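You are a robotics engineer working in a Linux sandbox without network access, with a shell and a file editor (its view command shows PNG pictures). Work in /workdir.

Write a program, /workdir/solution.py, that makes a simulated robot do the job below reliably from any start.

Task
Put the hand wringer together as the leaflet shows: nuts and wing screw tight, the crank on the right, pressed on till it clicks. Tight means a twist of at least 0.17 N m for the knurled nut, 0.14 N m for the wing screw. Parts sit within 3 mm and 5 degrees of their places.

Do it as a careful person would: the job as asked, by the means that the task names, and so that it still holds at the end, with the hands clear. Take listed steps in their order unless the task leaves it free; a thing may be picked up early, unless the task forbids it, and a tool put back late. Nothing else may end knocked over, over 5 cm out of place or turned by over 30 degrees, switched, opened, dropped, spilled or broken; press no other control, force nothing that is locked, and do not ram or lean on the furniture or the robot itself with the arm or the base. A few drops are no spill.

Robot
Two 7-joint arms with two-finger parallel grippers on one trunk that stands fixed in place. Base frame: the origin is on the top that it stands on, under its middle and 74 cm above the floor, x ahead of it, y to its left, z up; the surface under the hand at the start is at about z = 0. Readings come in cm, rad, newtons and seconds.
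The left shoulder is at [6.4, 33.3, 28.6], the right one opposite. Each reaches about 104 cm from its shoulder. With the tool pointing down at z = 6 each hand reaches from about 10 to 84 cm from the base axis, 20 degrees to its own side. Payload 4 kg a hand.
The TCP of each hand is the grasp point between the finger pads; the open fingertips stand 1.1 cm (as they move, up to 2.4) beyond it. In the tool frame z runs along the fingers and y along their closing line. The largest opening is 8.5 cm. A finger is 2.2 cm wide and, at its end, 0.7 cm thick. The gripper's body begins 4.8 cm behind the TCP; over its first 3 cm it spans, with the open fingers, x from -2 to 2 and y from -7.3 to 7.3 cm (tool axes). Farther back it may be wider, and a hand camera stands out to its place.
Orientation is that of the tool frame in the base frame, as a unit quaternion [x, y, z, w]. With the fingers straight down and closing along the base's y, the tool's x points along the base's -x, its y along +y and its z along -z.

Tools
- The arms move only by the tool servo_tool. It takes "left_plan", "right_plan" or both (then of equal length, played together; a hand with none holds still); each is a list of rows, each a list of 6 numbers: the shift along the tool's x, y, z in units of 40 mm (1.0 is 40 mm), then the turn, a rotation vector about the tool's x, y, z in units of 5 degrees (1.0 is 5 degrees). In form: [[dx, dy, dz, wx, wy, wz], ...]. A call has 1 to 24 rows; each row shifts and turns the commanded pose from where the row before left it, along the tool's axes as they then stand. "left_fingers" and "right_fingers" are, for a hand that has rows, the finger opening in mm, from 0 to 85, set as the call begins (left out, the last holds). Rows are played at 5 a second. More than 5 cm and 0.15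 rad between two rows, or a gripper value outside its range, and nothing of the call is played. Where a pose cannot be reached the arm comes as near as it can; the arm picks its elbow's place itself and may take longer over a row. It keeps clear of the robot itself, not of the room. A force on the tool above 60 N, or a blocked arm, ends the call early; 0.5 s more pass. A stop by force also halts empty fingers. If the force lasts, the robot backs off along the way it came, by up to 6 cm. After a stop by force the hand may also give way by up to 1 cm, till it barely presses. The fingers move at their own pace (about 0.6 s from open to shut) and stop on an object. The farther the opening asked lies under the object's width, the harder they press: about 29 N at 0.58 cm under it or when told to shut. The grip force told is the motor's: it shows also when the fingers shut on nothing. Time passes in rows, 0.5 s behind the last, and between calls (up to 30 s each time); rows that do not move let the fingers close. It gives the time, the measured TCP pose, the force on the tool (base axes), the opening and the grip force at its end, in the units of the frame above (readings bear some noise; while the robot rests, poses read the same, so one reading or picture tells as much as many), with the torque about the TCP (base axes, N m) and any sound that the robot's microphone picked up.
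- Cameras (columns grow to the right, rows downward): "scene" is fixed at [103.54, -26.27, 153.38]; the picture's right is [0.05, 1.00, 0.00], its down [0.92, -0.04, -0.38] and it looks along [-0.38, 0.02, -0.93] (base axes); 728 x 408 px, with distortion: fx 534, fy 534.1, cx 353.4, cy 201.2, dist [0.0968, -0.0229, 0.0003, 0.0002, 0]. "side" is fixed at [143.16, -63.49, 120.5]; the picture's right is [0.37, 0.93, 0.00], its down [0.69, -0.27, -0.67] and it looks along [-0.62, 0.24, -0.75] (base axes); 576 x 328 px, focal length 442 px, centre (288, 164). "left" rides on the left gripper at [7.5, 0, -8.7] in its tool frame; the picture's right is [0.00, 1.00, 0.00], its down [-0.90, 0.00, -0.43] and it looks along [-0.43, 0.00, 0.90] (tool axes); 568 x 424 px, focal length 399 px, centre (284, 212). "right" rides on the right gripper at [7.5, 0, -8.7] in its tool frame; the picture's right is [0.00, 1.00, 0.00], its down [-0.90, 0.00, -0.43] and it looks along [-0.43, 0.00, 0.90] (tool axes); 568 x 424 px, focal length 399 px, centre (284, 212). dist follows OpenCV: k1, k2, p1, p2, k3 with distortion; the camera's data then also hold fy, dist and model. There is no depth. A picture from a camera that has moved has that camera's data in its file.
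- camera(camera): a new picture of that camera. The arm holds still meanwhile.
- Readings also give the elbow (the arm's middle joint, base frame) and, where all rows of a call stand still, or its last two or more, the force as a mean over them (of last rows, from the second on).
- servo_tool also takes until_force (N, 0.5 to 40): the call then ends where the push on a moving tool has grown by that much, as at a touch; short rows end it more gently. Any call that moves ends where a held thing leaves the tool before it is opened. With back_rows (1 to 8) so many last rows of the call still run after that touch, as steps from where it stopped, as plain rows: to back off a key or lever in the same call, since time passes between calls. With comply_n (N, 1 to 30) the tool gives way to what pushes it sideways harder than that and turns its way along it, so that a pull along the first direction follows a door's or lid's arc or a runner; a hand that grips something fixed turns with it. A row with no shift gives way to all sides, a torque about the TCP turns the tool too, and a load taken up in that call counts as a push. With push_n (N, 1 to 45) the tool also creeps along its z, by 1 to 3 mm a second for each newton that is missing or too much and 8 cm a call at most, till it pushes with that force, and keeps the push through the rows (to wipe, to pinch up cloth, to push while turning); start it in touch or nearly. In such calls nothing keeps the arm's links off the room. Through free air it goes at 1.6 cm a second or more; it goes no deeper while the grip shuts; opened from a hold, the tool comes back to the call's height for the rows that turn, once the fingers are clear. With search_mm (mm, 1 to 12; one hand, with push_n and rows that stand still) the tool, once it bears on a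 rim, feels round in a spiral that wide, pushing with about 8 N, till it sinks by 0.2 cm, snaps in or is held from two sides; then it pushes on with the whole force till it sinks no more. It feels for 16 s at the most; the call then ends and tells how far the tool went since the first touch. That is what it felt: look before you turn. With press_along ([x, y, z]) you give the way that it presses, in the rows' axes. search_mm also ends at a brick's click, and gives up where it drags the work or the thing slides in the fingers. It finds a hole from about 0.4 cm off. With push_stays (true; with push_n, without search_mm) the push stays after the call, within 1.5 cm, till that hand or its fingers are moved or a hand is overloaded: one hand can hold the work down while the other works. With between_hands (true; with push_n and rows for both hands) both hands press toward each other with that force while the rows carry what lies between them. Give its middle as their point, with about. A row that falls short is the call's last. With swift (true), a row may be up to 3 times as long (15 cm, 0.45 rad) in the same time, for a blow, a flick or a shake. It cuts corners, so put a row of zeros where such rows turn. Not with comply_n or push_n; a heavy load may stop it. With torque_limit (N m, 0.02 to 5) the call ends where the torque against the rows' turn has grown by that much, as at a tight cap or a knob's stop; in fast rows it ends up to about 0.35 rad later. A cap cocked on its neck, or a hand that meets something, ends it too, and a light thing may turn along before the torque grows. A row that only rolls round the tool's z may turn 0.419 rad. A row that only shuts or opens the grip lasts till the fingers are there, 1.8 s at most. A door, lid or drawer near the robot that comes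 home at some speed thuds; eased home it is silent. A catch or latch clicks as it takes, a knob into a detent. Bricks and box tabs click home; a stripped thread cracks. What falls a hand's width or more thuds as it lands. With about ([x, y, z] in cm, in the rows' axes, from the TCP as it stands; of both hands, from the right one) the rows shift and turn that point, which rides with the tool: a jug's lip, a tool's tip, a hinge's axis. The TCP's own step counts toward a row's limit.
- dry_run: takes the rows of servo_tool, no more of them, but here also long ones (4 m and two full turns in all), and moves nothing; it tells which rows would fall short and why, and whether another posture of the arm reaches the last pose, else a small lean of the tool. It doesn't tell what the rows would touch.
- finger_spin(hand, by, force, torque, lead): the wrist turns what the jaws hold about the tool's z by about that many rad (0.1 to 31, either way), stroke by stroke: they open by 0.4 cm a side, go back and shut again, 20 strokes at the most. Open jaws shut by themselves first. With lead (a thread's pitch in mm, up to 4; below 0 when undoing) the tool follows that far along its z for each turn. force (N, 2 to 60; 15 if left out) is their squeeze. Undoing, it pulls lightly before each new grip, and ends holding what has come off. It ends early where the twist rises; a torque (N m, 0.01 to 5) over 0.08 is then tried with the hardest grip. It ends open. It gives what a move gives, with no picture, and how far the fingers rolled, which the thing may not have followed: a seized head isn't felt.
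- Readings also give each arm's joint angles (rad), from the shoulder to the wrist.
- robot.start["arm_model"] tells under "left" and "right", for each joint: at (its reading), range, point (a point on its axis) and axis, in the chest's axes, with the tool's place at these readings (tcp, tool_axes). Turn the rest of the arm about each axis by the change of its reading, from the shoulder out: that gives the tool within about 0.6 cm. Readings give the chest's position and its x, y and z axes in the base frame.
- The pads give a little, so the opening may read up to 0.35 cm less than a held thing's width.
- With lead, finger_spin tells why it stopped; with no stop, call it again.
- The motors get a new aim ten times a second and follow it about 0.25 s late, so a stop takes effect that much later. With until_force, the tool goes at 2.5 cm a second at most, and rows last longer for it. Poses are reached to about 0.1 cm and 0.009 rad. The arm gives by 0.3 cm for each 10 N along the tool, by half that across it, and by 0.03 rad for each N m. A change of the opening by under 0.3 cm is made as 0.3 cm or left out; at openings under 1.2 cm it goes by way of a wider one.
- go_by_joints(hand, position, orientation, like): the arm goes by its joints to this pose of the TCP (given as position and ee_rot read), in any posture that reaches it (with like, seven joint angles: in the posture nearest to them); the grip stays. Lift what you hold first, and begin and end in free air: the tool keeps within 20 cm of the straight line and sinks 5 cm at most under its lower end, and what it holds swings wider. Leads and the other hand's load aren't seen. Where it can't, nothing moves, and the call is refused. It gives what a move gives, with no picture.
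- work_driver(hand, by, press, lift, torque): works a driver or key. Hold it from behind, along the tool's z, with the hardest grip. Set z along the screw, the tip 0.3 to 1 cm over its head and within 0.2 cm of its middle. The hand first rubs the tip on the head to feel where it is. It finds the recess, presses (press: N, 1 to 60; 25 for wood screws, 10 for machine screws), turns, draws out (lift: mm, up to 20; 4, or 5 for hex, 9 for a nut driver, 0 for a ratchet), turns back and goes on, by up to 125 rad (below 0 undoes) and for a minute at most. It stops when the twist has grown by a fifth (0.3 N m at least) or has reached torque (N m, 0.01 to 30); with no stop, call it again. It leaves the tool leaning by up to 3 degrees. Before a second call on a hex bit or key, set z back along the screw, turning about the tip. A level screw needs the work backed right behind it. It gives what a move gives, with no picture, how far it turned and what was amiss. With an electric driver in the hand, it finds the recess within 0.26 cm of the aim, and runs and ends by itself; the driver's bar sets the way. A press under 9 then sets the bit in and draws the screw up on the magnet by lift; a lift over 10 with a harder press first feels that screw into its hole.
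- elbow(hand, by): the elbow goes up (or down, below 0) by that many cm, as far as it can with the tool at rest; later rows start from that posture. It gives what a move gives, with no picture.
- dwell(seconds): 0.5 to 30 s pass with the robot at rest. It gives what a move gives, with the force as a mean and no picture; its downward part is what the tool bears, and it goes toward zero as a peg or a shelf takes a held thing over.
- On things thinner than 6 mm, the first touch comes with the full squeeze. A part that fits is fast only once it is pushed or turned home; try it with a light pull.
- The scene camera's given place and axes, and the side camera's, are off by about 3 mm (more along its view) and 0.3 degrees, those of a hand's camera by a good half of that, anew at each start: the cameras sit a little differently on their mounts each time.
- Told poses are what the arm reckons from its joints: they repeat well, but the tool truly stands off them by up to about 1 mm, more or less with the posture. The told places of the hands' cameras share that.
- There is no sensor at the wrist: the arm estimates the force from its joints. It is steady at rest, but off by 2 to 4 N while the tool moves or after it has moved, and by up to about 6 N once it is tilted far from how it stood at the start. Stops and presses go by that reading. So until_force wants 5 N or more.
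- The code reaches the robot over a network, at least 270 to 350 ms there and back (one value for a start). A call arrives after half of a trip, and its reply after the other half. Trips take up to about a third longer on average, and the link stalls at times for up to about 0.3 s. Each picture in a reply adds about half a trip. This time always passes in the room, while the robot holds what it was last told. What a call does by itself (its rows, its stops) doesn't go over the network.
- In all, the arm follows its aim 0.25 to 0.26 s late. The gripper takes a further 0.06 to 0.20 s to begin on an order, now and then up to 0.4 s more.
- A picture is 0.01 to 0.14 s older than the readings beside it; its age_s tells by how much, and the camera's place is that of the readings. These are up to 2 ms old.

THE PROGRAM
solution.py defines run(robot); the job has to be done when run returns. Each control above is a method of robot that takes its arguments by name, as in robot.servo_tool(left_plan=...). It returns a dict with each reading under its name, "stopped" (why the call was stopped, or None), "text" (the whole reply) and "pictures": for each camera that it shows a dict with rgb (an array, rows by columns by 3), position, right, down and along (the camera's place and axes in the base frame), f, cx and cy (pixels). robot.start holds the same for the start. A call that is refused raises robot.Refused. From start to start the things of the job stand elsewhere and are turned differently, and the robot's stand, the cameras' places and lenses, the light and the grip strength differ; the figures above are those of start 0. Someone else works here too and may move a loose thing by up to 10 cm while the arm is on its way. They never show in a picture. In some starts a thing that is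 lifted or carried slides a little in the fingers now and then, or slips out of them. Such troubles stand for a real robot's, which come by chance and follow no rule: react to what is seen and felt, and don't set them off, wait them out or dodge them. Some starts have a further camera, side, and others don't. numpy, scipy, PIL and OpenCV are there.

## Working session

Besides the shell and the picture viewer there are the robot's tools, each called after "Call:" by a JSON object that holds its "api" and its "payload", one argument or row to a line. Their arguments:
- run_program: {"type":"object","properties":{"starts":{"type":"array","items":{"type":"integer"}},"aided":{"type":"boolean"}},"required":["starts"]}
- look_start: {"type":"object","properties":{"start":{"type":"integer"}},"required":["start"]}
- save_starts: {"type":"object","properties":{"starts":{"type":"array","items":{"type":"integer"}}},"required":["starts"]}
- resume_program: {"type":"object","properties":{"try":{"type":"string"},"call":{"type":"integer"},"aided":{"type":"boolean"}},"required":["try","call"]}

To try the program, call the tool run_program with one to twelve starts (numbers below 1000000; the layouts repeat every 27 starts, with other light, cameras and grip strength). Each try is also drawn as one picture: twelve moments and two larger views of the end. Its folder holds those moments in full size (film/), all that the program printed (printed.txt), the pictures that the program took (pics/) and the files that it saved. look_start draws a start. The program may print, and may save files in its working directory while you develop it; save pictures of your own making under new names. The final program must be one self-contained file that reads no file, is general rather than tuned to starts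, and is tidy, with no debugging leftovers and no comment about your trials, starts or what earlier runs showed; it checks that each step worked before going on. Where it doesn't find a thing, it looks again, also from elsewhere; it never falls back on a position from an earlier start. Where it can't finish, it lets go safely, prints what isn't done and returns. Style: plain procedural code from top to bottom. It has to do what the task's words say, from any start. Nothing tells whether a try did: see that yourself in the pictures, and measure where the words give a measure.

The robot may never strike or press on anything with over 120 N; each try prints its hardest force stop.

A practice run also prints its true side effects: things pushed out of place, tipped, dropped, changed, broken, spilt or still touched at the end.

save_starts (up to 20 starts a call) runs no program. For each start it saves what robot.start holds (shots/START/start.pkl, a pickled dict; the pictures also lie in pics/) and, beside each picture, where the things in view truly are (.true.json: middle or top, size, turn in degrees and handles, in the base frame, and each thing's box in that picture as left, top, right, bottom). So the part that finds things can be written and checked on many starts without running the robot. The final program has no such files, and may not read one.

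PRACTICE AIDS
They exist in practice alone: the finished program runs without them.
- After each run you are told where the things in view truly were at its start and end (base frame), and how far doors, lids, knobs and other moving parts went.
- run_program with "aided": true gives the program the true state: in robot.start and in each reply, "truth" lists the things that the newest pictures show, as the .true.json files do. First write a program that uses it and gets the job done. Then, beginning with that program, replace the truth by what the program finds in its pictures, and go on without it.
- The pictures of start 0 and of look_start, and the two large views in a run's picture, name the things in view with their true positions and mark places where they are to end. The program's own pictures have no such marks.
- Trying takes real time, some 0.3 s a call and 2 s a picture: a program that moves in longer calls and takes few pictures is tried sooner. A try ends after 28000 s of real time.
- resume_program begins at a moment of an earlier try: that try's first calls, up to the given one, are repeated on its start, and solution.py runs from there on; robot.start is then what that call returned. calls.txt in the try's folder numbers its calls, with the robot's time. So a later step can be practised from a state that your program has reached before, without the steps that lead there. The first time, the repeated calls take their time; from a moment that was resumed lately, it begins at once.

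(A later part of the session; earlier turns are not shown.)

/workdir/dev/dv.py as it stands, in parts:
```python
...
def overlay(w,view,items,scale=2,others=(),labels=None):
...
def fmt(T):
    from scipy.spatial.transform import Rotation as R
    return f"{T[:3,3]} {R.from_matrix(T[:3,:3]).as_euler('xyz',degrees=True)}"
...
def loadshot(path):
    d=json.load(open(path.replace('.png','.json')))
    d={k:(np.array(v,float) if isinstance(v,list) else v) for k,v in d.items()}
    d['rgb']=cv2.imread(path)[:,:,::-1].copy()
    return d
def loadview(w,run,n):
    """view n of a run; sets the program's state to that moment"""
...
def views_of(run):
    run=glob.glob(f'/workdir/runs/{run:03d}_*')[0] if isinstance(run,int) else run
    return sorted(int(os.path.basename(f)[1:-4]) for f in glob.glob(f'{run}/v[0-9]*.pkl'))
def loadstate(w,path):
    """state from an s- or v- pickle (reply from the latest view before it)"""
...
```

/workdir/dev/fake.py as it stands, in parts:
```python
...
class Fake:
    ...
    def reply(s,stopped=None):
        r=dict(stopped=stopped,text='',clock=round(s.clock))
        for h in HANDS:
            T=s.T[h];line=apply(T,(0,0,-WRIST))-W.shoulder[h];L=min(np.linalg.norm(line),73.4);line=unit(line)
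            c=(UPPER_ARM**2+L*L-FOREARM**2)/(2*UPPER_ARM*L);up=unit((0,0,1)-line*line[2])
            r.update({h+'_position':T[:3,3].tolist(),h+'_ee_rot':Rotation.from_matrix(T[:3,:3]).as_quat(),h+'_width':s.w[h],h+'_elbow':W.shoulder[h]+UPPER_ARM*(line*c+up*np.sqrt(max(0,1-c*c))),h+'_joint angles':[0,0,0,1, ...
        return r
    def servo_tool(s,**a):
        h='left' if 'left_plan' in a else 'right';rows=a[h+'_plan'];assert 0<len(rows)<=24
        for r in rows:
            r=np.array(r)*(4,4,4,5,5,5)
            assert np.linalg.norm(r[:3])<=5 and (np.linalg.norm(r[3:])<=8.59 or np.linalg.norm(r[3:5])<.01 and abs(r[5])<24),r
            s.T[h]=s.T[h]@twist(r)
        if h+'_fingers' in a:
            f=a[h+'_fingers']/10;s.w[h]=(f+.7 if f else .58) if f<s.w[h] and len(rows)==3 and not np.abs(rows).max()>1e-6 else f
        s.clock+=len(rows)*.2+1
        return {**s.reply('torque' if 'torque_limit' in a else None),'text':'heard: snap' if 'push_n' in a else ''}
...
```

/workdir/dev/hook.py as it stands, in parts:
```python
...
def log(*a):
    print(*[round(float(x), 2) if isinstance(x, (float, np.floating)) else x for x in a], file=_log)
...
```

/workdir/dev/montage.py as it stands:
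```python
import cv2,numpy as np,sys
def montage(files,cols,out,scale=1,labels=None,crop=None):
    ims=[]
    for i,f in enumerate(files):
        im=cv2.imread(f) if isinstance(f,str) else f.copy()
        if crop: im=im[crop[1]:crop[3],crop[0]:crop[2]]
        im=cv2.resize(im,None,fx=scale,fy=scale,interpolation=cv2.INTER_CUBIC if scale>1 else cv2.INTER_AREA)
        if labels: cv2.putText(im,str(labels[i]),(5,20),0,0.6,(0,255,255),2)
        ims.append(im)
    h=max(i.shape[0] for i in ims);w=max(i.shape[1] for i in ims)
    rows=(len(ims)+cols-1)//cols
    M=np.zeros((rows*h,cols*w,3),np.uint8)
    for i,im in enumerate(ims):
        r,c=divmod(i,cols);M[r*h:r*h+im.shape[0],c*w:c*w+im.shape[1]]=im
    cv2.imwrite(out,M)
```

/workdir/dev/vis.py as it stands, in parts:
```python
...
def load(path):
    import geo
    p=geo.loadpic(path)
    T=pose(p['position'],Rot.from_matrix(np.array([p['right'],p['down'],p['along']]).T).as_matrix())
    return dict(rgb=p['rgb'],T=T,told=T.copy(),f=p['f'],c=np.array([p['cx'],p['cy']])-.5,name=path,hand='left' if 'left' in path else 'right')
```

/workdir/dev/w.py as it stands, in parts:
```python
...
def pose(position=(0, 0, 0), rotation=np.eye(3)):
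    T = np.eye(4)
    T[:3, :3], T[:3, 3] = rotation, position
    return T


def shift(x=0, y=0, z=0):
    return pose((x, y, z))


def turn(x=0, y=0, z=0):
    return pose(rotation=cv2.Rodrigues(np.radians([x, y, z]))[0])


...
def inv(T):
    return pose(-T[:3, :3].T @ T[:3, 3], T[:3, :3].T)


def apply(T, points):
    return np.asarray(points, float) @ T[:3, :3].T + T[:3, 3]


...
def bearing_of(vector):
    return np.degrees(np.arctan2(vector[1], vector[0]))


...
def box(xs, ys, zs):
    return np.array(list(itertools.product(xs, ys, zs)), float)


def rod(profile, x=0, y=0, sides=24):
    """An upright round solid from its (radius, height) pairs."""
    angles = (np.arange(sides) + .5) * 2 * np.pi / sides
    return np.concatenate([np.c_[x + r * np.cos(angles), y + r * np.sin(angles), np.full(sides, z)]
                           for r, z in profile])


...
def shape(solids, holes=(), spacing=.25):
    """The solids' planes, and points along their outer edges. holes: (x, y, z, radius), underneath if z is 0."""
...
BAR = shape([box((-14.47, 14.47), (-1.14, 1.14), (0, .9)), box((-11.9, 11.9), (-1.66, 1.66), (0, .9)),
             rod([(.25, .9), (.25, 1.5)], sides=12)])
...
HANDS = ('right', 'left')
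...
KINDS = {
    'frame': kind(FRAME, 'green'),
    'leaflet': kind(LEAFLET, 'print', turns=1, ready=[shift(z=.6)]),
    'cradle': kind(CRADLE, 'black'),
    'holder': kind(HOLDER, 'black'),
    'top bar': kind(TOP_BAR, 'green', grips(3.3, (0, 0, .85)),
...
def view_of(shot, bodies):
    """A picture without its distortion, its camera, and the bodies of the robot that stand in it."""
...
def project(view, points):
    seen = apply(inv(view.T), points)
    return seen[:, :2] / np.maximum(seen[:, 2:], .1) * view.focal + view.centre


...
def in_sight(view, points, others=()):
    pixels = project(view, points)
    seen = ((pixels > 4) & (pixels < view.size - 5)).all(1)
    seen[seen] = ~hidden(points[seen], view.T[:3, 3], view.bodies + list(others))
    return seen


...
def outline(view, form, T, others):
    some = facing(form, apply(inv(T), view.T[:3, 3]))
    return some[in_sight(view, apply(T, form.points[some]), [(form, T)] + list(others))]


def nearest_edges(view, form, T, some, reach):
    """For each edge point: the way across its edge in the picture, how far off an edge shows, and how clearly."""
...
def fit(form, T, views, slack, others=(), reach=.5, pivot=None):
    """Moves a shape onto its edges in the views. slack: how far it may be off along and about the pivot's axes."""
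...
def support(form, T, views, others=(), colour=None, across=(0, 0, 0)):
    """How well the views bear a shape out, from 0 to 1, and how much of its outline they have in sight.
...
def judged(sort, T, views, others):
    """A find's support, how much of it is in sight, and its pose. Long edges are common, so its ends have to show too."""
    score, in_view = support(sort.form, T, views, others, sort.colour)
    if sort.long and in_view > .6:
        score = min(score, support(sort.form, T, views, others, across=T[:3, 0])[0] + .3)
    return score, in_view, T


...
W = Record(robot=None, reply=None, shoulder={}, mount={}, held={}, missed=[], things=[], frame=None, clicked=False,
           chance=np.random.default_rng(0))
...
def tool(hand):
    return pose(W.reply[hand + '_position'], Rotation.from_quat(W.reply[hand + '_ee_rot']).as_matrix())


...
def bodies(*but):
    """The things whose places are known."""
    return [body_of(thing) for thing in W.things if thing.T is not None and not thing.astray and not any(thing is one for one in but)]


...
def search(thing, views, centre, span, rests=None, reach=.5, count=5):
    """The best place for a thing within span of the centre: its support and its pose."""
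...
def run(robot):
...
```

```bash
cd /workdir; grep -v elbow runs/029_start32/log.txt | tail -24 | head -16 | sed -E "s/servo_tool //; s/'//g; s/_plan//; s/ +/ /g" | cut -c1-200; cat dev/fk.sh; sed -n 1,200p dev/fake.py | cut -c1-170 | head -120
```

```text
p78#80 179.4 {right: 20, right_fingers: 85.0} [ 0.43 4.84 33.36] [179.84 -0.26 75.27] F[0.4, 0.0, 1.4] w8.52 g0.0 
p81#83 183.8 {right: 13, right_fingers: 85.0} [-10. 4.25 31.48] [165.72 13.8 132.86] F[-0.7, 1.2, 0.1] w8.52 g0.0 
p84 inspect drip pan 3 askew 0.76 0.98 [-0.06 -1.05 6.47] [-25.73 -0.14 2.47] level 0.0 False
 TRUE drip pan [ 0.05 -0.88 6.69] off [ 0.12 -0.16 -0.49] tilt 7 yaw 137.0
none drip pan
#86 193.4 {right: 13, right_fingers: 85.0} [ 0.12 -2.24 16.39] [-154.16 0.18 -177.39] F[0.3, 0.7, 2.7] w8.52 g0.0 
p87 check long roller 0.0 0.0 [0. 0. 0. 0. 0. 0.]
 check drip pan 0.61 0.69 [-0.08 0.02 0.01 0.01 -0. 0.01]
 check bearing block 0.0 0.0 [0. 0. 0. 0. 0. 0.]
#88 195.3 {right: 3, right_fingers: 15.999999999999998} [-0.08 -2.23 12.94] [-154.24 -0.16 -177.73] F[1.6, -0.2, 2.4] w1.6 g0.0 
#89 197.3 {right: 6, until_force: 7} [-0.12 -2.23 10.41] [-154.25 -0.14 -177.83] F[0.5, -0.6, 2.7] w1.6 g0.0 
#90 198.9 {right: 3, right_fingers: 0.0} [-0.12 -2.23 10.42] [-154.23 -0.26 -177.27] F[0.6, -0.6, 2.3] w0.0 g26.9 
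#91 201.5 {right: 9, until_force: 20} [-0.1 -2.24 14.4 ] [-154.14 0.27 -177.78] F[0.3, 0.4, 0.8] w0.0 g27.2 
rescue drip pan right 0.2 -0.26
CRASH File "solution.py", line 1598, in fetch
 if not plan and not any(map(dislodge, things)):
#!/bin/bash
cd /workdir/dev; export OMP_NUM_THREADS=1 OPENBLAS_NUM_THREADS=1
a=();b=();i=0; for s in ${@:-$(seq 0 26)}; do if ((i++%2)); then b+=($s); else a+=($s); fi; done
(timeout 570 python3 fake.py ${a[@]} > /tmp/a.txt 2>&1 &  timeout 570 python3 fake.py ${b[@]} >/tmp/b.txt 2>&1; wait); cat /tmp/a.txt /tmp/b.txt | sed "s/'//g; s/ block//g; s/pics [0-9]* //" | tr "\n" "|"
"""kinematic stand-in: checks plans on the layouts. usage: fake.py start... (V=1 for log)"""
from dv import *
import w,truth,traceback,collections
from w import *
V=os.environ.get('V')
w.log=(lambda *a:print(*a)) if V else (lambda *a:notes.append(a) if a[0] in('relay','MISHAP','note') else 0)
w._loc=lambda T:fmt(inv(W.frame.T)@T)
WIDTH={}
class Fake:
    Refused=ValueError
    def __init__(s):
        s.T={h:from_polar(h,PARKED[h]) for h in HANDS};s.w={h:8.53 for h in HANDS};s.clock=0;s.pics=0
    def reply(s,stopped=None):
        r=dict(stopped=stopped,text='',clock=round(s.clock))
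        for h in HANDS:
            T=s.T[h];line=apply(T,(0,0,-WRIST))-W.shoulder[h];L=min(np.linalg.norm(line),73.4);line=unit(line)
            c=(UPPER_ARM**2+L*L-FOREARM**2)/(2*UPPER_ARM*L);up=unit((0,0,1)-line*line[2])
            r.update({h+'_position':T[:3,3].tolist(),h+'_ee_rot':Rotation.from_matrix(T[:3,:3]).as_quat(),h+'_width':s.w[h],h+'_elbow':W.shoulder[h]+UPPER_ARM*(line*c+up*
        return r
    def servo_tool(s,**a):
        h='left' if 'left_plan' in a else 'right';rows=a[h+'_plan'];assert 0<len(rows)<=24
        for r in rows:
            r=np.array(r)*(4,4,4,5,5,5)
            assert np.linalg.norm(r[:3])<=5 and (np.linalg.norm(r[3:])<=8.59 or np.linalg.norm(r[3:5])<.01 and abs(r[5])<24),r
            s.T[h]=s.T[h]@twist(r)
        if h+'_fingers' in a:
            f=a[h+'_fingers']/10;s.w[h]=(f+.7 if f else .58) if f<s.w[h] and len(rows)==3 and not np.abs(rows).max()>1e-6 else f
        s.clock+=len(rows)*.2+1
        return {**s.reply('torque' if 'torque_limit' in a else None),'text':'heard: snap' if 'push_n' in a else ''}
    def elbow(s,**a): return s.reply()
    def finger_spin(s,**a):
        s.w[a['hand']]+=1.2;return {**s.reply(),'text':'rose to the torque'}
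    def dry_run(s,**a):
        h='left' if 'left_plan' in a else 'right';T=s.T[h];ok=True
        for r in a[h+'_plan']:
            T=T@twist(np.array(r)*(4,4,4,5,5,5));L=np.linalg.norm(apply(T,(0,0,-WRIST))-W.shoulder[h]);ok&=25<L<73.2
        return dict(text='' if ok else 'fall short')
def picture(c):
    W.robot.pics+=1
    return Record(camera=c,T=tool(c)@CAMERA if c in HANDS else None,offset=np.eye(4),bodies=[])
w.picture=w.on_frame=picture
w.check_round=lambda *a:True
w.fit=lambda form,T,*a,**k:T
w.support=lambda *a,**k:(1.,1.)
def _sits(thing,seat,*a):
    thing.T=seat;return True
w.sits=_sits
w._truth=lambda *a:0
exec(open('/workdir/dev/fake_more.py').read()) if os.path.exists('/workdir/dev/fake_more.py') else 0
ref=pickle.load(open('/workdir/runs/012_start2/s0.pkl','rb'))
LAY=pickle.load(open('/workdir/dev/layouts.pkl','rb'))
for st in map(int,sys.argv[1:]):
    notes=[];t0=time.time()
    for k in ('shoulder','mount','model','lens'): setattr(W,k,ref[k])
    W.missed=[];W.things=[];W.held={h:None for h in HANDS}
    for name,T in LAY[st]: add_thing(name,T.copy())
    W.frame=W.things[0];W.robot=Fake();W.reply=W.robot.reply()
    try:
        for i,step in enumerate(STEPS):
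            w.log('=====',i,step[1:2]);attempt(*step)
        res='ok'
    except Exception as e:
        res=f'step {i} '+(repr(e) if isinstance(e,Stuck) else repr(e)[:90]+str(traceback.extract_tb(e.__traceback__)[-1][1:3]))
    print(st,res,f'sim {W.robot.clock:.0f} pics {W.robot.pics} cpu {time.time()-t0:.0f}',[' '.join(map(str,n[:2])).replace('relay ','r:')[:30] for n in notes],flush=True)
```

```bash
cd /workdir; cat > dev/t_long.py <<'EOF'
from dv import *
import w,re
from w import *
NAMES=('drip pan','pressure bar','top bar','feed board','short roller','long roller')
cases=[]
for f in sorted(glob.glob('/workdir/runs/029_*/log.txt')):
    L=open(f).read().split('\n');run=os.path.dirname(f)
    for i,l in enumerate(L):
        m=re.search(r'p(\d+)  inspect (.*?) (\d) askew ([\d.]+) ([\d.]+) \[(.*?)\] \[(.*?)\] level ([\d.]+)',l)
        if m and m.group(2) in NAMES:
            n=int(m.group(1));name=m.group(2)
            vs=[k for k in views_of(run) if k<=n][-int(m.group(3)):]
            p=pickle.load(open(f'{run}/v{n:03d}.pkl','rb'))
            F=p['state']['things'][0]['T']
            T=F@pose(np.array(m.group(6).split(),float),Rotation.from_euler('xyz',np.array(m.group(7).split(),float),degrees=True).as_matrix())
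            tr=[t for t in p['reply'].get('truth',[]) if t['name']==name]
            if not tr: continue
            t=min(tr,key=lambda t:np.linalg.norm(np.array(t['centre'])-T[:3,3]))
            if run.endswith('29') and n>700: continue
            views=[loadview(w,run,k) for k in vs]
            thing=min((x for x in W.things if x.name==name),key=lambda x:np.linalg.norm(x.T[:3,3]-T[:3,3]))
            cases.append(dict(tag=f'{run[-2:]}@{n}',name=name,views=views,T=T,F=F,truth=t,score=float(m.group(4)),others=[(x.name,x.T) for x in W.things if x is not thing and x.T is not None and not x.astray]))
            print(cases[-1]['tag'],name,m.group(4),'off',(F[:3,:3].T@(np.array(t['centre'])-apply(T,KINDS[name].form.middle))).round(1),'tilt',t['tilt'],round(np.degrees(np.arccos(T[2,2]))),'yaw',t['yaw'],round(bearing_of(T[:3,0])))
pickle.dump(cases,open('/tmp/long.pkl','wb'))
EOF
cd dev; python3 t_long.py; ls -la /tmp/long.pkl
```

```text
27@614 top bar 0.87 off [ 0.  -0.1 -0. ] tilt 0 3 yaw 140.0 140
27@646 top bar 0.91 off [-0.1 -0.  -0. ] tilt 0 1 yaw -90.0 -90
28@554 pressure bar 0.92 off [ 0.1 -0.   0.1] tilt 0 6 yaw 135.0 135
28@575 pressure bar 0.91 off [ 0.1  0.  -0.1] tilt 4 7 yaw 134.0 135
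28@594 pressure bar 0.84 off [-0.  -0.1 -0.4] tilt 3 9 yaw 134.0 134
28@612 pressure bar 0.76 off [-0.  -0.1 -0.4] tilt 0 14 yaw 134.0 134
28@630 pressure bar 0.91 off [ 0.1 -0.1 -0. ] tilt 2 2 yaw 133.0 133
28@649 pressure bar 0.91 off [ 0.1 -0.  -0.1] tilt 2 7 yaw 133.0 134
28@662 pressure bar 0.82 off [0.1 0.  0.1] tilt 2 8 yaw 133.0 133
28@681 pressure bar 0.94 off [ 0.  -0.   0.2] tilt 15 15 yaw 133.0 133
28@710 pressure bar 0.87 off [0.2 0.1 0.2] tilt 0 4 yaw -90.0 -90
28@855 top bar 0.95 off [ 0.1 -0.1  0. ] tilt 0 1 yaw 138.0 138
28@874 top bar 0.95 off [ 0.1 -0.1  0. ] tilt 0 1 yaw 138.0 138
28@1238 feed board 0.98 off [ 0.1 -0.   0.1] tilt 0 0 yaw 134.0 134
29@585 pressure bar 0.78 off [-0.  -0.   0.1] tilt 2 6 yaw 157.0 157
29@637 pressure bar 0.55 off [1.8 2.3 3.1] tilt 1 87 yaw 135.0 132
29@666 pressure bar 0.51 off [0.6 2.7 3.1] tilt 3 88 yaw 135.0 122
29@684 pressure bar 0.62 off [1.6 2.8 3.6] tilt 3 86 yaw 135.0 -6
31@62 drip pan 0.86 off [-0.1 -0.   0. ] tilt 0 2 yaw 154.0 154
31@260 short roller 0.9 off [ 0.  -0.1  0. ] tilt 90 27 yaw -135.0 135
31@289 short roller 0.86 off [ 0.1 -0.1  0.1] tilt 90 58 yaw -135.0 135
31@619 pressure bar 0.96 off [-0.  -0.1  0. ] tilt 0 0 yaw 141.0 141
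31@698 top bar 0.92 off [-0.  -0.  -0.1] tilt 0 0 yaw 132.0 132
31@895 feed board 1.0 off [ 0.  -0.1  0.1] tilt 0 0 yaw 134.0 134
31@917 feed board 0.9 off [-0.  -0.1  0.3] tilt 0 1 yaw 141.0 141
32@66 drip pan 0.81 off [ 0.  -0.1  0. ] tilt 90 89 yaw 134.0 134
32@84 drip pan 0.76 off [ 0.1 -0.2 -0.5] tilt 7 26 yaw 137.0 137
34@75 drip pan 0.66 off [-0.2 -0.1 -0. ] tilt 0 2 yaw 140.0 140
34@635 pressure bar 0.63 off [4.9 1.5 2.9] tilt 6 90 yaw 135.0 129
34@662 pressure bar 0.5 off [2.3 1.4 2.1] tilt 6 66 yaw 135.0 136
34@680 pressure bar 0.47 off [0.3 2.6 0.8] tilt 7 22 yaw 136.0 129
34@703 pressure bar 0.8 off [-0.1  0.  -0.6] tilt 7 6 yaw 136.0 135
34@723 pressure bar 0.45 off [-4.6  3.   8.5] tilt 7 96 yaw 136.0 130
34@732 pressure bar 0.59 off [-0.1 -0.4  0.8] tilt 7 25 yaw 136.0 139
34@840 top bar 0.42 off [ -1.  -15.1  -4.7] tilt 180 77 yaw 121.0 134
34@850 top bar 0.39 off [ -2.3 -15.3 -12.3] tilt 180 95 yaw 121.0 130
34@859 top bar 0.31 off [ -1.7 -14.7 -16.1] tilt 180 103 yaw 121.0 157
34@890 top bar 0.53 off [-0.1  0.1 -0.8] tilt 180 11 yaw 121.0 121
34@921 top bar 0.73 off [-0.1  0.  -0.9] tilt 180 3 yaw 90.0 90
34@931 top bar 0.79 off [-0.1  0.  -1. ] tilt 180 3 yaw 90.0 90
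34@1037 top bar 0.73 off [-0.1  0.  -1. ] tilt 180 3 yaw 90.0 90
-rw-r--r-- 1 agent agent 742161953 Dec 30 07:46 /tmp/long.pkl
```

```bash
cd /workdir/dev; python3 - <<'EOF'
import pickle
c=pickle.load(open('/tmp/long.pkl','rb'))
keep='28@554 28@594 28@612 28@662 29@585 29@637 32@66 32@84 34@75 34@662 34@680 34@703 34@732 34@890 34@921 31@917'.split()
pickle.dump([x for x in c if x['tag'] in keep],open('/tmp/long.pkl','wb'))
EOF
cat > t_tmp.py <<'EOF'
from dv import *
import w
from w import *
for c in pickle.load(open('/tmp/long.pkl','rb')):
    sort=KINDS[c['name']];form=sort.form;others=[(KINDS[n].form,T) for n,T in c['others']];views=c['views'];t=c['truth']
    def rep(r):
        s,v,T=r
        return f"{s:.2f} {(c['F'][:3,:3].T@(np.array(t['centre'])-apply(T,form.middle))).round(1)} t{np.degrees(np.arccos(T[2,2])):.0f}"
    t0=time.time()
    a=judged(sort,c['T'],views,others)
    best=a
    for _ in range(2):
      T0=best[2]
      for roll in (-24,-12,0,12,24):
        for dz in (-.5,0,.5):
            mid=pose(apply(T0,form.middle),T0[:3,:3])
            T=shift(z=dz)@mid@turn(x=roll)@inv(mid)@T0
            T=fit(form,T,views,(.3,.3,.3,8,2,2),others,.35,pose(apply(T,form.middle),T[:3,:3]))
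            best=max(best,judged(sort,T,views,others),key=lambda r:r[0])
    # from the truth
    mid=np.array(t['centre']);tb=(0,0,np.eye(4))
    for roll in ((-t['tilt'],0,t['tilt']) if t['tilt']<45 else (t['tilt'],-t['tilt'])):
        T=pose(mid)@turn(z=t['yaw'])@turn(x=roll)@pose(-form.middle)
        T=fit(form,T,views,(.2,.2,.2,4,4,2),others,.3,pose(mid,T[:3,:3]))
        tb=max(tb,judged(sort,T,views,others),key=lambda r:r[0])
    print(c['tag'],c['name'][-7:],'tilt',t['tilt'],'| was',rep(a),'| now',rep(best),'| true',rep(tb),f'{time.time()-t0:.1f}s')
EOF
python3 t_tmp.py
```

```text
28@554 ure bar tilt 0 | was 0.92 [ 0.1 -0.   0.1] t6 | now 0.92 [ 0.1 -0.   0.1] t6 | true 0.92 [ 0.1 -0.   0.1] t5 3.5s
28@594 ure bar tilt 3 | was 0.84 [-0.  -0.1 -0.4] t9 | now 0.93 [ 0. -0. -0.] t8 | true 0.90 [ 0.  -0.1  0. ] t4 3.5s
28@612 ure bar tilt 0 | was 0.78 [-0.  -0.1 -0.4] t14 | now 0.95 [ 0.1 -0.1  0.1] t2 | true 0.94 [ 0.  -0.   0.1] t1 3.6s
28@662 ure bar tilt 2 | was 0.82 [0.1 0.  0.1] t8 | now 0.90 [ 0.   0.1 -0. ] t15 | true 0.89 [0.1 0.  0.2] t4 3.7s
29@585 ure bar tilt 2 | was 0.77 [-0.  -0.   0.1] t6 | now 0.78 [-0.  -0.1 -0. ] t12 | true 0.78 [-0.  -0.   0.1] t5 3.3s
29@637 ure bar tilt 1 | was 0.55 [1.8 2.3 3.1] t87 | now 0.56 [1.7 2.1 3.2] t76 | true 0.89 [-0.1  0.1 -0.2] t1 3.9s
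31@917 d board tilt 0 | was 0.89 [-0.  -0.1  0.3] t1 | now 0.91 [-0.  -0.1  0.2] t1 | true 0.91 [-0.  -0.1  0.2] t1 3.0s
32@66 rip pan tilt 90 | was 0.81 [ 0.  -0.1  0. ] t89 | now 0.82 [ 0.  -0.1  0. ] t89 | true 0.81 [ 0.  -0.1  0. ] t89 3.1s
32@84 rip pan tilt 7 | was 0.76 [ 0.1 -0.2 -0.5] t26 | now 0.81 [-0.  -0.1  0. ] t11 | true 0.81 [-0.  -0.1  0. ] t11 3.4s
34@75 rip pan tilt 0 | was 0.66 [-0.2 -0.1 -0. ] t2 | now 0.70 [-0.2 -0.2  0.6] t29 | true 0.66 [-0.2 -0.1 -0. ] t2 3.3s
34@662 ure bar tilt 6 | was 0.49 [2.3 1.4 2.1] t66 | now 0.52 [2.1 1.3 2.4] t38 | true 0.66 [-0.   0.1 -0.1] t8 4.2s
34@680 ure bar tilt 7 | was 0.47 [0.3 2.6 0.8] t22 | now 0.53 [0.6 2.6 0.9] t26 | true 0.82 [-0.   0.  -0.2] t12 3.9s
34@703 ure bar tilt 7 | was 0.79 [-0.1  0.  -0.6] t6 | now 0.84 [-0.2 -0.  -0.7] t6 | true 0.81 [-0.1  0.  -0.6] t6 4.1s
34@732 ure bar tilt 7 | was 0.60 [-0.1 -0.4  0.8] t25 | now 0.69 [-0.2 -0.3  0.3] t14 | true 0.72 [-0.  -0.  -0.3] t7 4.1s
34@890 top bar tilt 180 | was 0.53 [-0.1  0.1 -0.8] t11 | now 0.56 [-0.1  0.2 -1.3] t5 | true 0.60 [-0.1 -0.  -0.1] t172 3.1s
34@921 top bar tilt 180 | was 0.73 [-0.1  0.  -0.9] t3 | now 0.73 [-0.1  0.  -0.9] t3 | true 0.79 [-0.1 -0.  -0.1] t177 3.7s
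```

```bash
cd /workdir/dev; cat > t_tmp.py <<'EOF'
from dv import *
import w
from w import *
ims=[]
for c in pickle.load(open('/tmp/long.pkl','rb')):
    if c['tag'] in('34@703','29@637'):
        t=c['truth'];form=BAR
        for v in c['views']:
            for end in (1,):
                p=np.array(t['centre'])+c['F'][:3,0]*12*end
                u=project(v,p[None])[0].astype(int)
                if (u<20).any() or (u>v.size-20).any(): u=project(v,(np.array(t['centre'])-c['F'][:3,0]*12*end)[None])[0].astype(int)
                im=np.clip(v.image[:,:,::-1],0,255).astype(np.uint8)
                im=cv2.copyMakeBorder(im,70,70,70,70,0)[u[1]:u[1]+140,u[0]:u[0]+140]
                ims.append(cv2.resize(im,(420,420),interpolation=cv2.INTER_CUBIC))
cv2.imwrite('/workdir/v/a.png',cv2.vconcat([cv2.hconcat(ims[:3]),cv2.hconcat(ims[3:6])]))
EOF
python3 t_tmp.py
```

```text
(no output)
```

View /workdir/v/a.png

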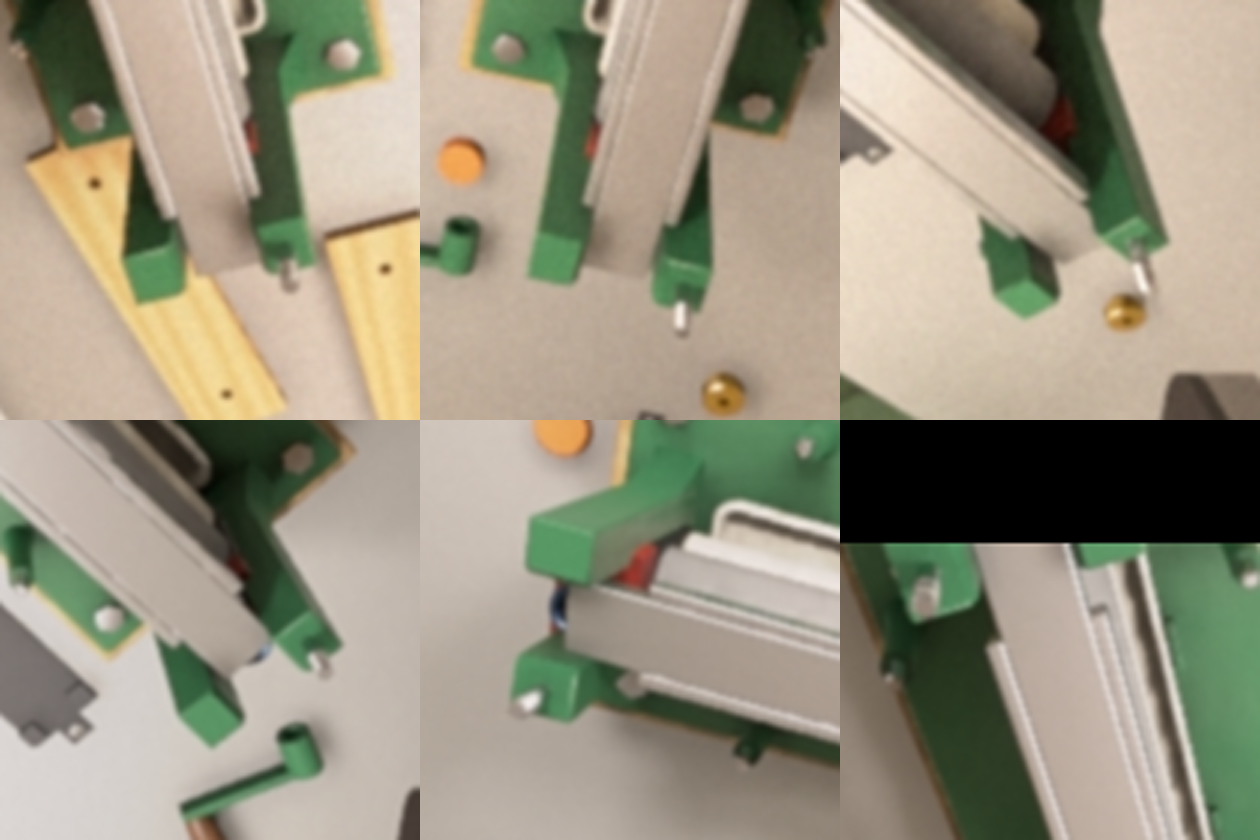

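```bash
cd /workdir/dev; cat > t_tmp.py <<'EOF'
from dv import *
import w
from w import *
cs=[c for c in pickle.load(open('/tmp/long.pkl','rb')) if c['tag'] in('28@554','28@612','29@637','29@585')]
def resid(form,T,views,others):
    r=[]
    for v in views:
        some=outline(v,form,T,others)
        _,o,wt=nearest_edges(v,form,T,some,2.)
        r+=list(np.where(wt>0,np.exp(-(o/.6)**2),0))
    return np.mean(r),np.sum(r)
for h,z0,z1,wd in [(.9,0,.9,1.66),(.9,0,.8,1.66),(.9,0,.7,1.66),(.9,0,.6,1.66),(.9,0,.5,1.66),(.9,.15,.75,1.66),(.9,.1,.8,1.66),(.9,.25,.65,1.66),(.9,.3,.89,1.66),(.9,0,.89,1.66),(.9,0,.89,1.6),(.9,0,.7,1.6),(.8,0,.79,1.66),(.8,0,.6,1.66),(1.,0,.8,1.66)]:
    form=shape([box((-14.47, 14.47), (-1.14, 1.14), (0, h)), box((-11.9, 11.9), (-wd, wd), (z0, z1)), rod([(.25, h), (.25, 1.5)], sides=12)])
    out=[]
    for c in cs:
        t=c['truth'];others=[(KINDS[n].form,T) for n,T in c['others']]
        mid=np.array(t['centre']);best=(0,)
        for dz in(-.15,0,.15):
            T=pose(mid+(0,0,dz))@turn(z=t['yaw'])@pose(-form.middle)
            T=fit(form,T,c['views'],(.2,.2,.1,3,3,2),others,.2,pose(mid,T[:3,:3]))
            best=max(best,(*resid(form,T,c['views'],others),np.degrees(np.arccos(T[2,2])),(apply(T,form.middle)-mid)[2]))
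        out.append(best)
    out=np.array(out);print(h,z0,z1,wd,'mean',out[:,0].mean().round(3),'sum',out[:,1].sum().round(),'tilt',out[:,2].round(1),'dz',out[:,3].round(2))
EOF
python3 t_tmp.py
```

```text
0.9 0 0.9 1.66 mean 0.512 sum 2247.0 tilt [4.8 1.7 6.5 7.3] dz [-0.14 -0.07 -0.04 -0.02]
0.9 0 0.8 1.66 mean 0.548 sum 3750.0 tilt [2.1 1.  3.1 2.2] dz [-0.1  -0.01 -0.12  0.22]
0.9 0 0.7 1.66 mean 0.545 sum 3703.0 tilt [0.6 1.  2.7 4.7] dz [-0.09  0.02  0.    0.2 ]
0.9 0 0.6 1.66 mean 0.533 sum 3575.0 tilt [0.1 0.9 2.4 5.2] dz [-0.06  0.05  0.04  0.2 ]
0.9 0 0.5 1.66 mean 0.515 sum 3523.0 tilt [0.1 0.7 2.2 0.8] dz [-0.05  0.13  0.07  0.15]
0.9 0.15 0.75 1.66 mean 0.55 sum 3776.0 tilt [2.1 1.1 2.3 2.4] dz [-0.05  0.01 -0.09  0.24]
0.9 0.1 0.8 1.66 mean 0.55 sum 3777.0 tilt [2.4 1.  2.6 2.1] dz [-0.06 -0.01 -0.12  0.22]
0.9 0.25 0.65 1.66 mean 0.556 sum 3824.0 tilt [0.5 1.  1.6 0.3] dz [-0.07  0.05  0.01  0.01]
0.9 0.3 0.89 1.66 mean 0.564 sum 3863.0 tilt [1.9 1.5 2.2 1.3] dz [-0.09  0.   -0.15  0.2 ]
0.9 0 0.89 1.66 mean 0.554 sum 3799.0 tilt [1.8 1.4 3.6 1.6] dz [-0.07 -0.02 -0.15  0.19]
0.9 0 0.89 1.6 mean 0.528 sum 3654.0 tilt [0.3 1.3 4.8 0.8] dz [-0.07  0.   -0.    0.2 ]
0.9 0 0.7 1.6 mean 0.526 sum 3628.0 tilt [0.4 0.8 3.3 4.6] dz [-0.03 -0.    0.02  0.22]
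0.8 0 0.79 1.66 mean 0.556 sum 3809.0 tilt [2.2 1.4 3.1 1.6] dz [-0.01  0.1  -0.1   0.27]
0.8 0 0.6 1.66 mean 0.541 sum 3631.0 tilt [0.8 1.  2.  5.6] dz [0.02 0.13 0.12 0.27]
1.0 0 0.8 1.66 mean 0.542 sum 3618.0 tilt [1.  1.  3.4 5.3] dz [-0.17 -0.1  -0.13  0.09]
```

```bash
cd /workdir; grep -l "leant\|was blocked" runs/*/log.txt; grep -h "leant\|was blocked" runs/02[6-9]*/log.txt | cut -c1-230; python3 - <<'EOF'
import sys; sys.path.insert(0,'dev')
from dv import *
import w
from w import *
loadstate(w,'/workdir/runs/029_start33/v215.pkl')
r=W.reply
print(r['right_elbow'],apply(tool('right'),(0,0,-31)),r['right_joint angles'])
# least wrist / elbow x over all saved views
lo=[]
for f in glob.glob('/workdir/runs/02[69]_*/v*.pkl'):
    W.reply=pickle.load(open(f,'rb'))['reply']
    for h in HANDS:
        wr=apply(tool(h),(0,0,-31));e=np.array(W.reply[h+'_elbow'])
        line=np.linspace(e,wr,20)
        lo.append((round(np.linalg.norm(line[:,:2],axis=1).min(),1),h,wr.round(0).tolist(),e.round(0).tolist(),f[14:]))
lo.sort()
for x in lo[:60:4]: print(x)
for x in sorted(lo,key=lambda x:x[2][0])[:24:2]: print(x)
EOF
```

```text
runs/006_start0/log.txt
runs/015_start2/log.txt
runs/015_start4/log.txt
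runs/018_start4/log.txt
runs/024_start4/log.txt
runs/029_start33/log.txt
#221 460.7 servo_tool {'right_plan': 3} [42.2  18.01 10.58] [-179.51   28.94   -0.69] F[0.5, 0.9, -0.2] w4.8 g0.0 the right forearm leant on something, up to 43 N | hardest press of base, trunk or arm so far: 43 N | stops so far: 
#222 461.9 servo_tool {'right_plan': 4} [42.42 18.03 10.88] [-178.81   28.11   -0.84] F[0.0, -0.9, 0.7] w4.8 g0.1 the right forearm leant on something, up to 53 N | hardest press of base, trunk or arm so far: 48 N | stops so far: 
#223 464.1 servo_tool {'right_plan': 5} [42.51 18.26 10.9 ] [-178.12   27.94   -0.36] F[-0.3, -0.1, 1.1] w4.8 g0.0 the right forearm leant on something, up to 109 N | hardest press of base, trunk or arm so far: 109 N | stops so fa
[-3.3, -10.6, 62.92] [-13.63  -3.31  34.17] [1.986, 0.618, -0.225, 2.152, 0.257, 0.923, -0.058]
(np.float64(0.5), 'left', [-5.0, -22.0, 54.0], [2.0, 8.0, 62.0], '026_start18/v269.pkl')
(np.float64(0.5), 'left', [-5.0, -22.0, 54.0], [2.0, 8.0, 62.0], '026_start18/v277.pkl')
(np.float64(0.7), 'left', [-12.0, -17.0, 43.0], [2.0, 5.0, 60.0], '029_start34/v1021.pkl')
(np.float64(1.4), 'left', [-2.0, -15.0, 41.0], [-1.0, 8.0, 62.0], '029_start29/v224.pkl')
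(np.float64(1.9), 'left', [-5.0, -21.0, 54.0], [4.0, 8.0, 62.0], '029_start34/v340.pkl')
(np.float64(1.9), 'left', [-5.0, -21.0, 54.0], [4.0, 8.0, 62.0], '029_start34/v349.pkl')
(np.float64(2.0), 'left', [-2.0, -15.0, 38.0], [-2.0, 7.0, 60.0], '029_start29/v187.pkl')
(np.float64(2.4), 'left', [-3.0, -14.0, 47.0], [-2.0, 12.0, 64.0], '029_start29/v259.pkl')
(np.float64(2.8), 'left', [-2.0, -15.0, 44.0], [-3.0, 10.0, 63.0], '029_start29/v288.pkl')
(np.float64(3.3), 'right', [-3.0, 18.0, 58.0], [8.0, -11.0, 65.0], '029_start34/v1037.pkl')
(np.float64(4.4), 'left', [2.0, -15.0, 51.0], [6.0, 12.0, 65.0], '026_start21/v078.pkl')
(np.float64(5.2), 'left', [7.0, -13.0, 40.0], [4.0, 8.0, 63.0], '029_start34/v386.pkl')
(np.float64(5.6), 'left', [19.0, -11.0, 44.0], [1.0, 7.0, 61.0], '026_start15/v302.pkl')
(np.float64(5.6), 'left', [19.0, -11.0, 44.0], [1.0, 7.0, 61.0], '026_start15/v310.pkl')
(np.float64(6.4), 'left', [7.0, -14.0, 40.0], [6.0, 8.0, 63.0], '029_start34/v360.pkl')
(np.float64(5.2), 'left', [-25.0, -15.0, 31.0], [1.0, -5.0, 46.0], '029_start29/v269.pkl')
(np.float64(5.3), 'left', [-25.0, -15.0, 31.0], [1.0, -5.0, 46.0], '029_start29/v246.pkl')
(np.float64(0.7), 'left', [-17.0, -15.0, 44.0], [5.0, 3.0, 58.0], '029_start29/v174.pkl')
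(np.float64(11.7), 'right', [-14.0, -3.0, 36.0], [-4.0, -12.0, 64.0], '029_start30/v213.pkl')
(np.float64(20.5), 'right', [-12.0, -17.0, 44.0], [6.0, -24.0, 70.0], '026_start13/v685.pkl')
(np.float64(20.5), 'right', [-12.0, -17.0, 44.0], [6.0, -24.0, 70.0], '026_start13/v689.pkl')
(np.float64(20.7), 'right', [-12.0, -17.0, 44.0], [2.0, -29.0, 70.0], '026_start15/v670.pkl')
(np.float64(20.7), 'right', [-12.0, -17.0, 44.0], [2.0, -29.0, 70.0], '026_start15/v674.pkl')
(np.float64(20.8), 'right', [-12.0, -17.0, 44.0], [3.0, -28.0, 70.0], '026_start17/v767.pkl')
(np.float64(20.8), 'right', [-12.0, -17.0, 44.0], [3.0, -28.0, 70.0], '026_start17/v771.pkl')
(np.float64(20.8), 'right', [-12.0, -17.0, 44.0], [3.0, -28.0, 70.0], '026_start17/v774.pkl')
(np.float64(20.8), 'right', [-12.0, -17.0, 44.0], [4.0, -27.0, 70.0], '026_start22/v715.pkl')
```

```bash
cd /workdir/dev; cat > t_tmp.py <<'EOF'
from dv import *
import w
from w import *
ims=[]
for name in('scene','side'):
    s=loadshot(f'/workdir/start0/pics/000_{name}.png');v=view_of(s,[])
    im=cv2.resize(np.clip(v.image[:,:,::-1],0,255).astype(np.uint8),None,fx=4,fy=4,interpolation=cv2.INTER_CUBIC)
    for z in range(0,91,10):
        u=project(v,np.array([[0,0,z]],float))[0]*4+2
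        cv2.circle(im,tuple(u.astype(int)),3,(255,0,255),-1);cv2.putText(im,str(z),tuple((u+(30,4)).astype(int)),0,.5,(255,0,255),1)
    u=(project(v,np.array([[0,0,0.]]))[0]*4).astype(int)
    im=cv2.copyMakeBorder(im,500,0,0,0,0)[u[1]+60:u[1]+560,u[0]-300:u[0]+300]
    ims.append(im)
cv2.imwrite('/workdir/v/a.png',cv2.hconcat(ims))
EOF
python3 t_tmp.py
```

```text
(no output)
```

View /workdir/v/a.png

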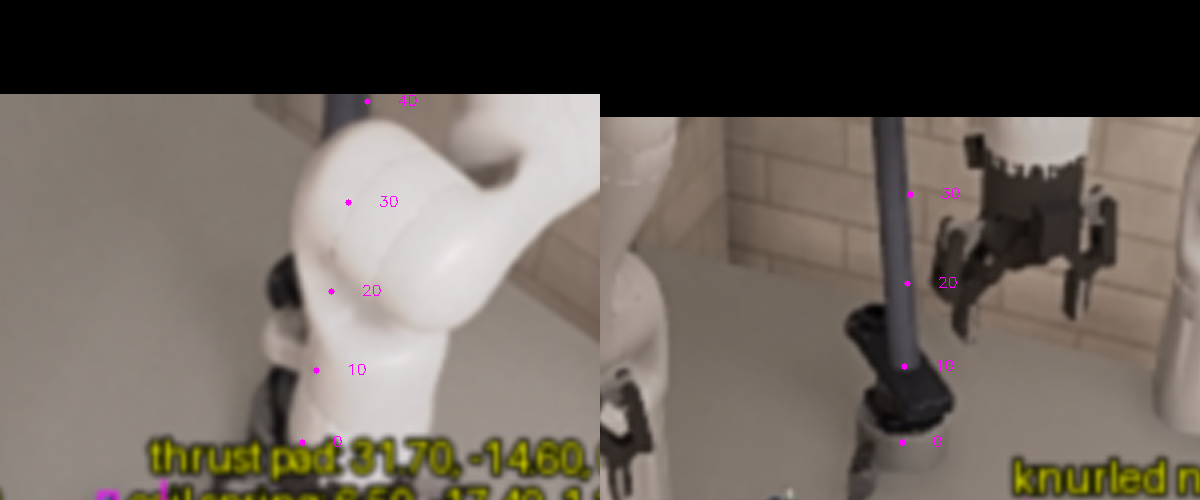

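```bash
cd /workdir/dev; cat > t_tmp.py <<'EOF'
from dv import *
import w
from w import *
sel=[]
for f in sorted(glob.glob('/workdir/runs/029_start3[04]/v*.pkl')+glob.glob('/workdir/runs/029_start29/v*.pkl')):
    p=pickle.load(open(f,'rb'));s=p['shot']
    if p['camera']=='scene': continue
    v=Record(T=pose(s['position'],np.array([s['right'],s['down'],s['along']]).T),focal=s['f'],centre=np.array([s['cx'],s['cy']]),size=np.array([568,424]),bodies=[])
    pts=np.array([(-.14*z,0,z) for z in range(12,50,2)],float)
    k=(in_sight(v,pts)&(apply(inv(v.T),pts)[:,2]>8)).sum()
    if k>=6: sel.append((k,f,round(bearing_of(s['position']))))
sel.sort(reverse=True);ch=[]
for k,f,az in sel:
    if all(abs(az-a)>15 for _,_,a in ch): ch.append((k,f,az))
print(ch)
views=[loadview(w,os.path.dirname(f),int(f[-8:-4].strip('v/'))) for _,f,_ in ch[:4]]
for v in views: v.bodies=v.bodies[1:]
best=[]
for r in(1.6,1.8,2.,2.2):
  form=shape([rod([(r,0),(r,40)],sides=24)],spacing=.5)
  for lean in(0,5,10,15):
    T=shift(0,0,11)@turn(y=-lean)
    for reach in(2,.8,.3): T=fit(form,T,views,(2,2,.01,4,6,.01),reach=reach)
    best.append((support(form,T,views)[0],r,T))
s,r,T=max(best,key=lambda b:b[0]);print(s,r,fmt(T),T[:3,2])
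form=shape([rod([(r,0),(r,40)],sides=24)],spacing=.5)
cv2.imwrite('/workdir/v/a.png',cv2.hconcat([cv2.resize(overlay(w,v,[(form,T)],1),(400,300)) for v in views]))
EOF
python3 t_tmp.py
```

```text
[(np.int64(16), '/workdir/runs/029_start34/v166.pkl', -42), (np.int64(7), '/workdir/runs/029_start34/v937.pkl', 37), (np.int64(6), '/workdir/runs/029_start34/v931.pkl', 93), (np.int64(6), '/workdir/runs/029_start34/v927.pkl', -25), (np.int64(6), '/workdir/runs/029_start34/v924.pkl', 13)]
0.8175895765472313 1.6 [-0.28  0.12 10.96] [ -0.77 -14.65   0.03] [-0.25  0.01  0.97]
```

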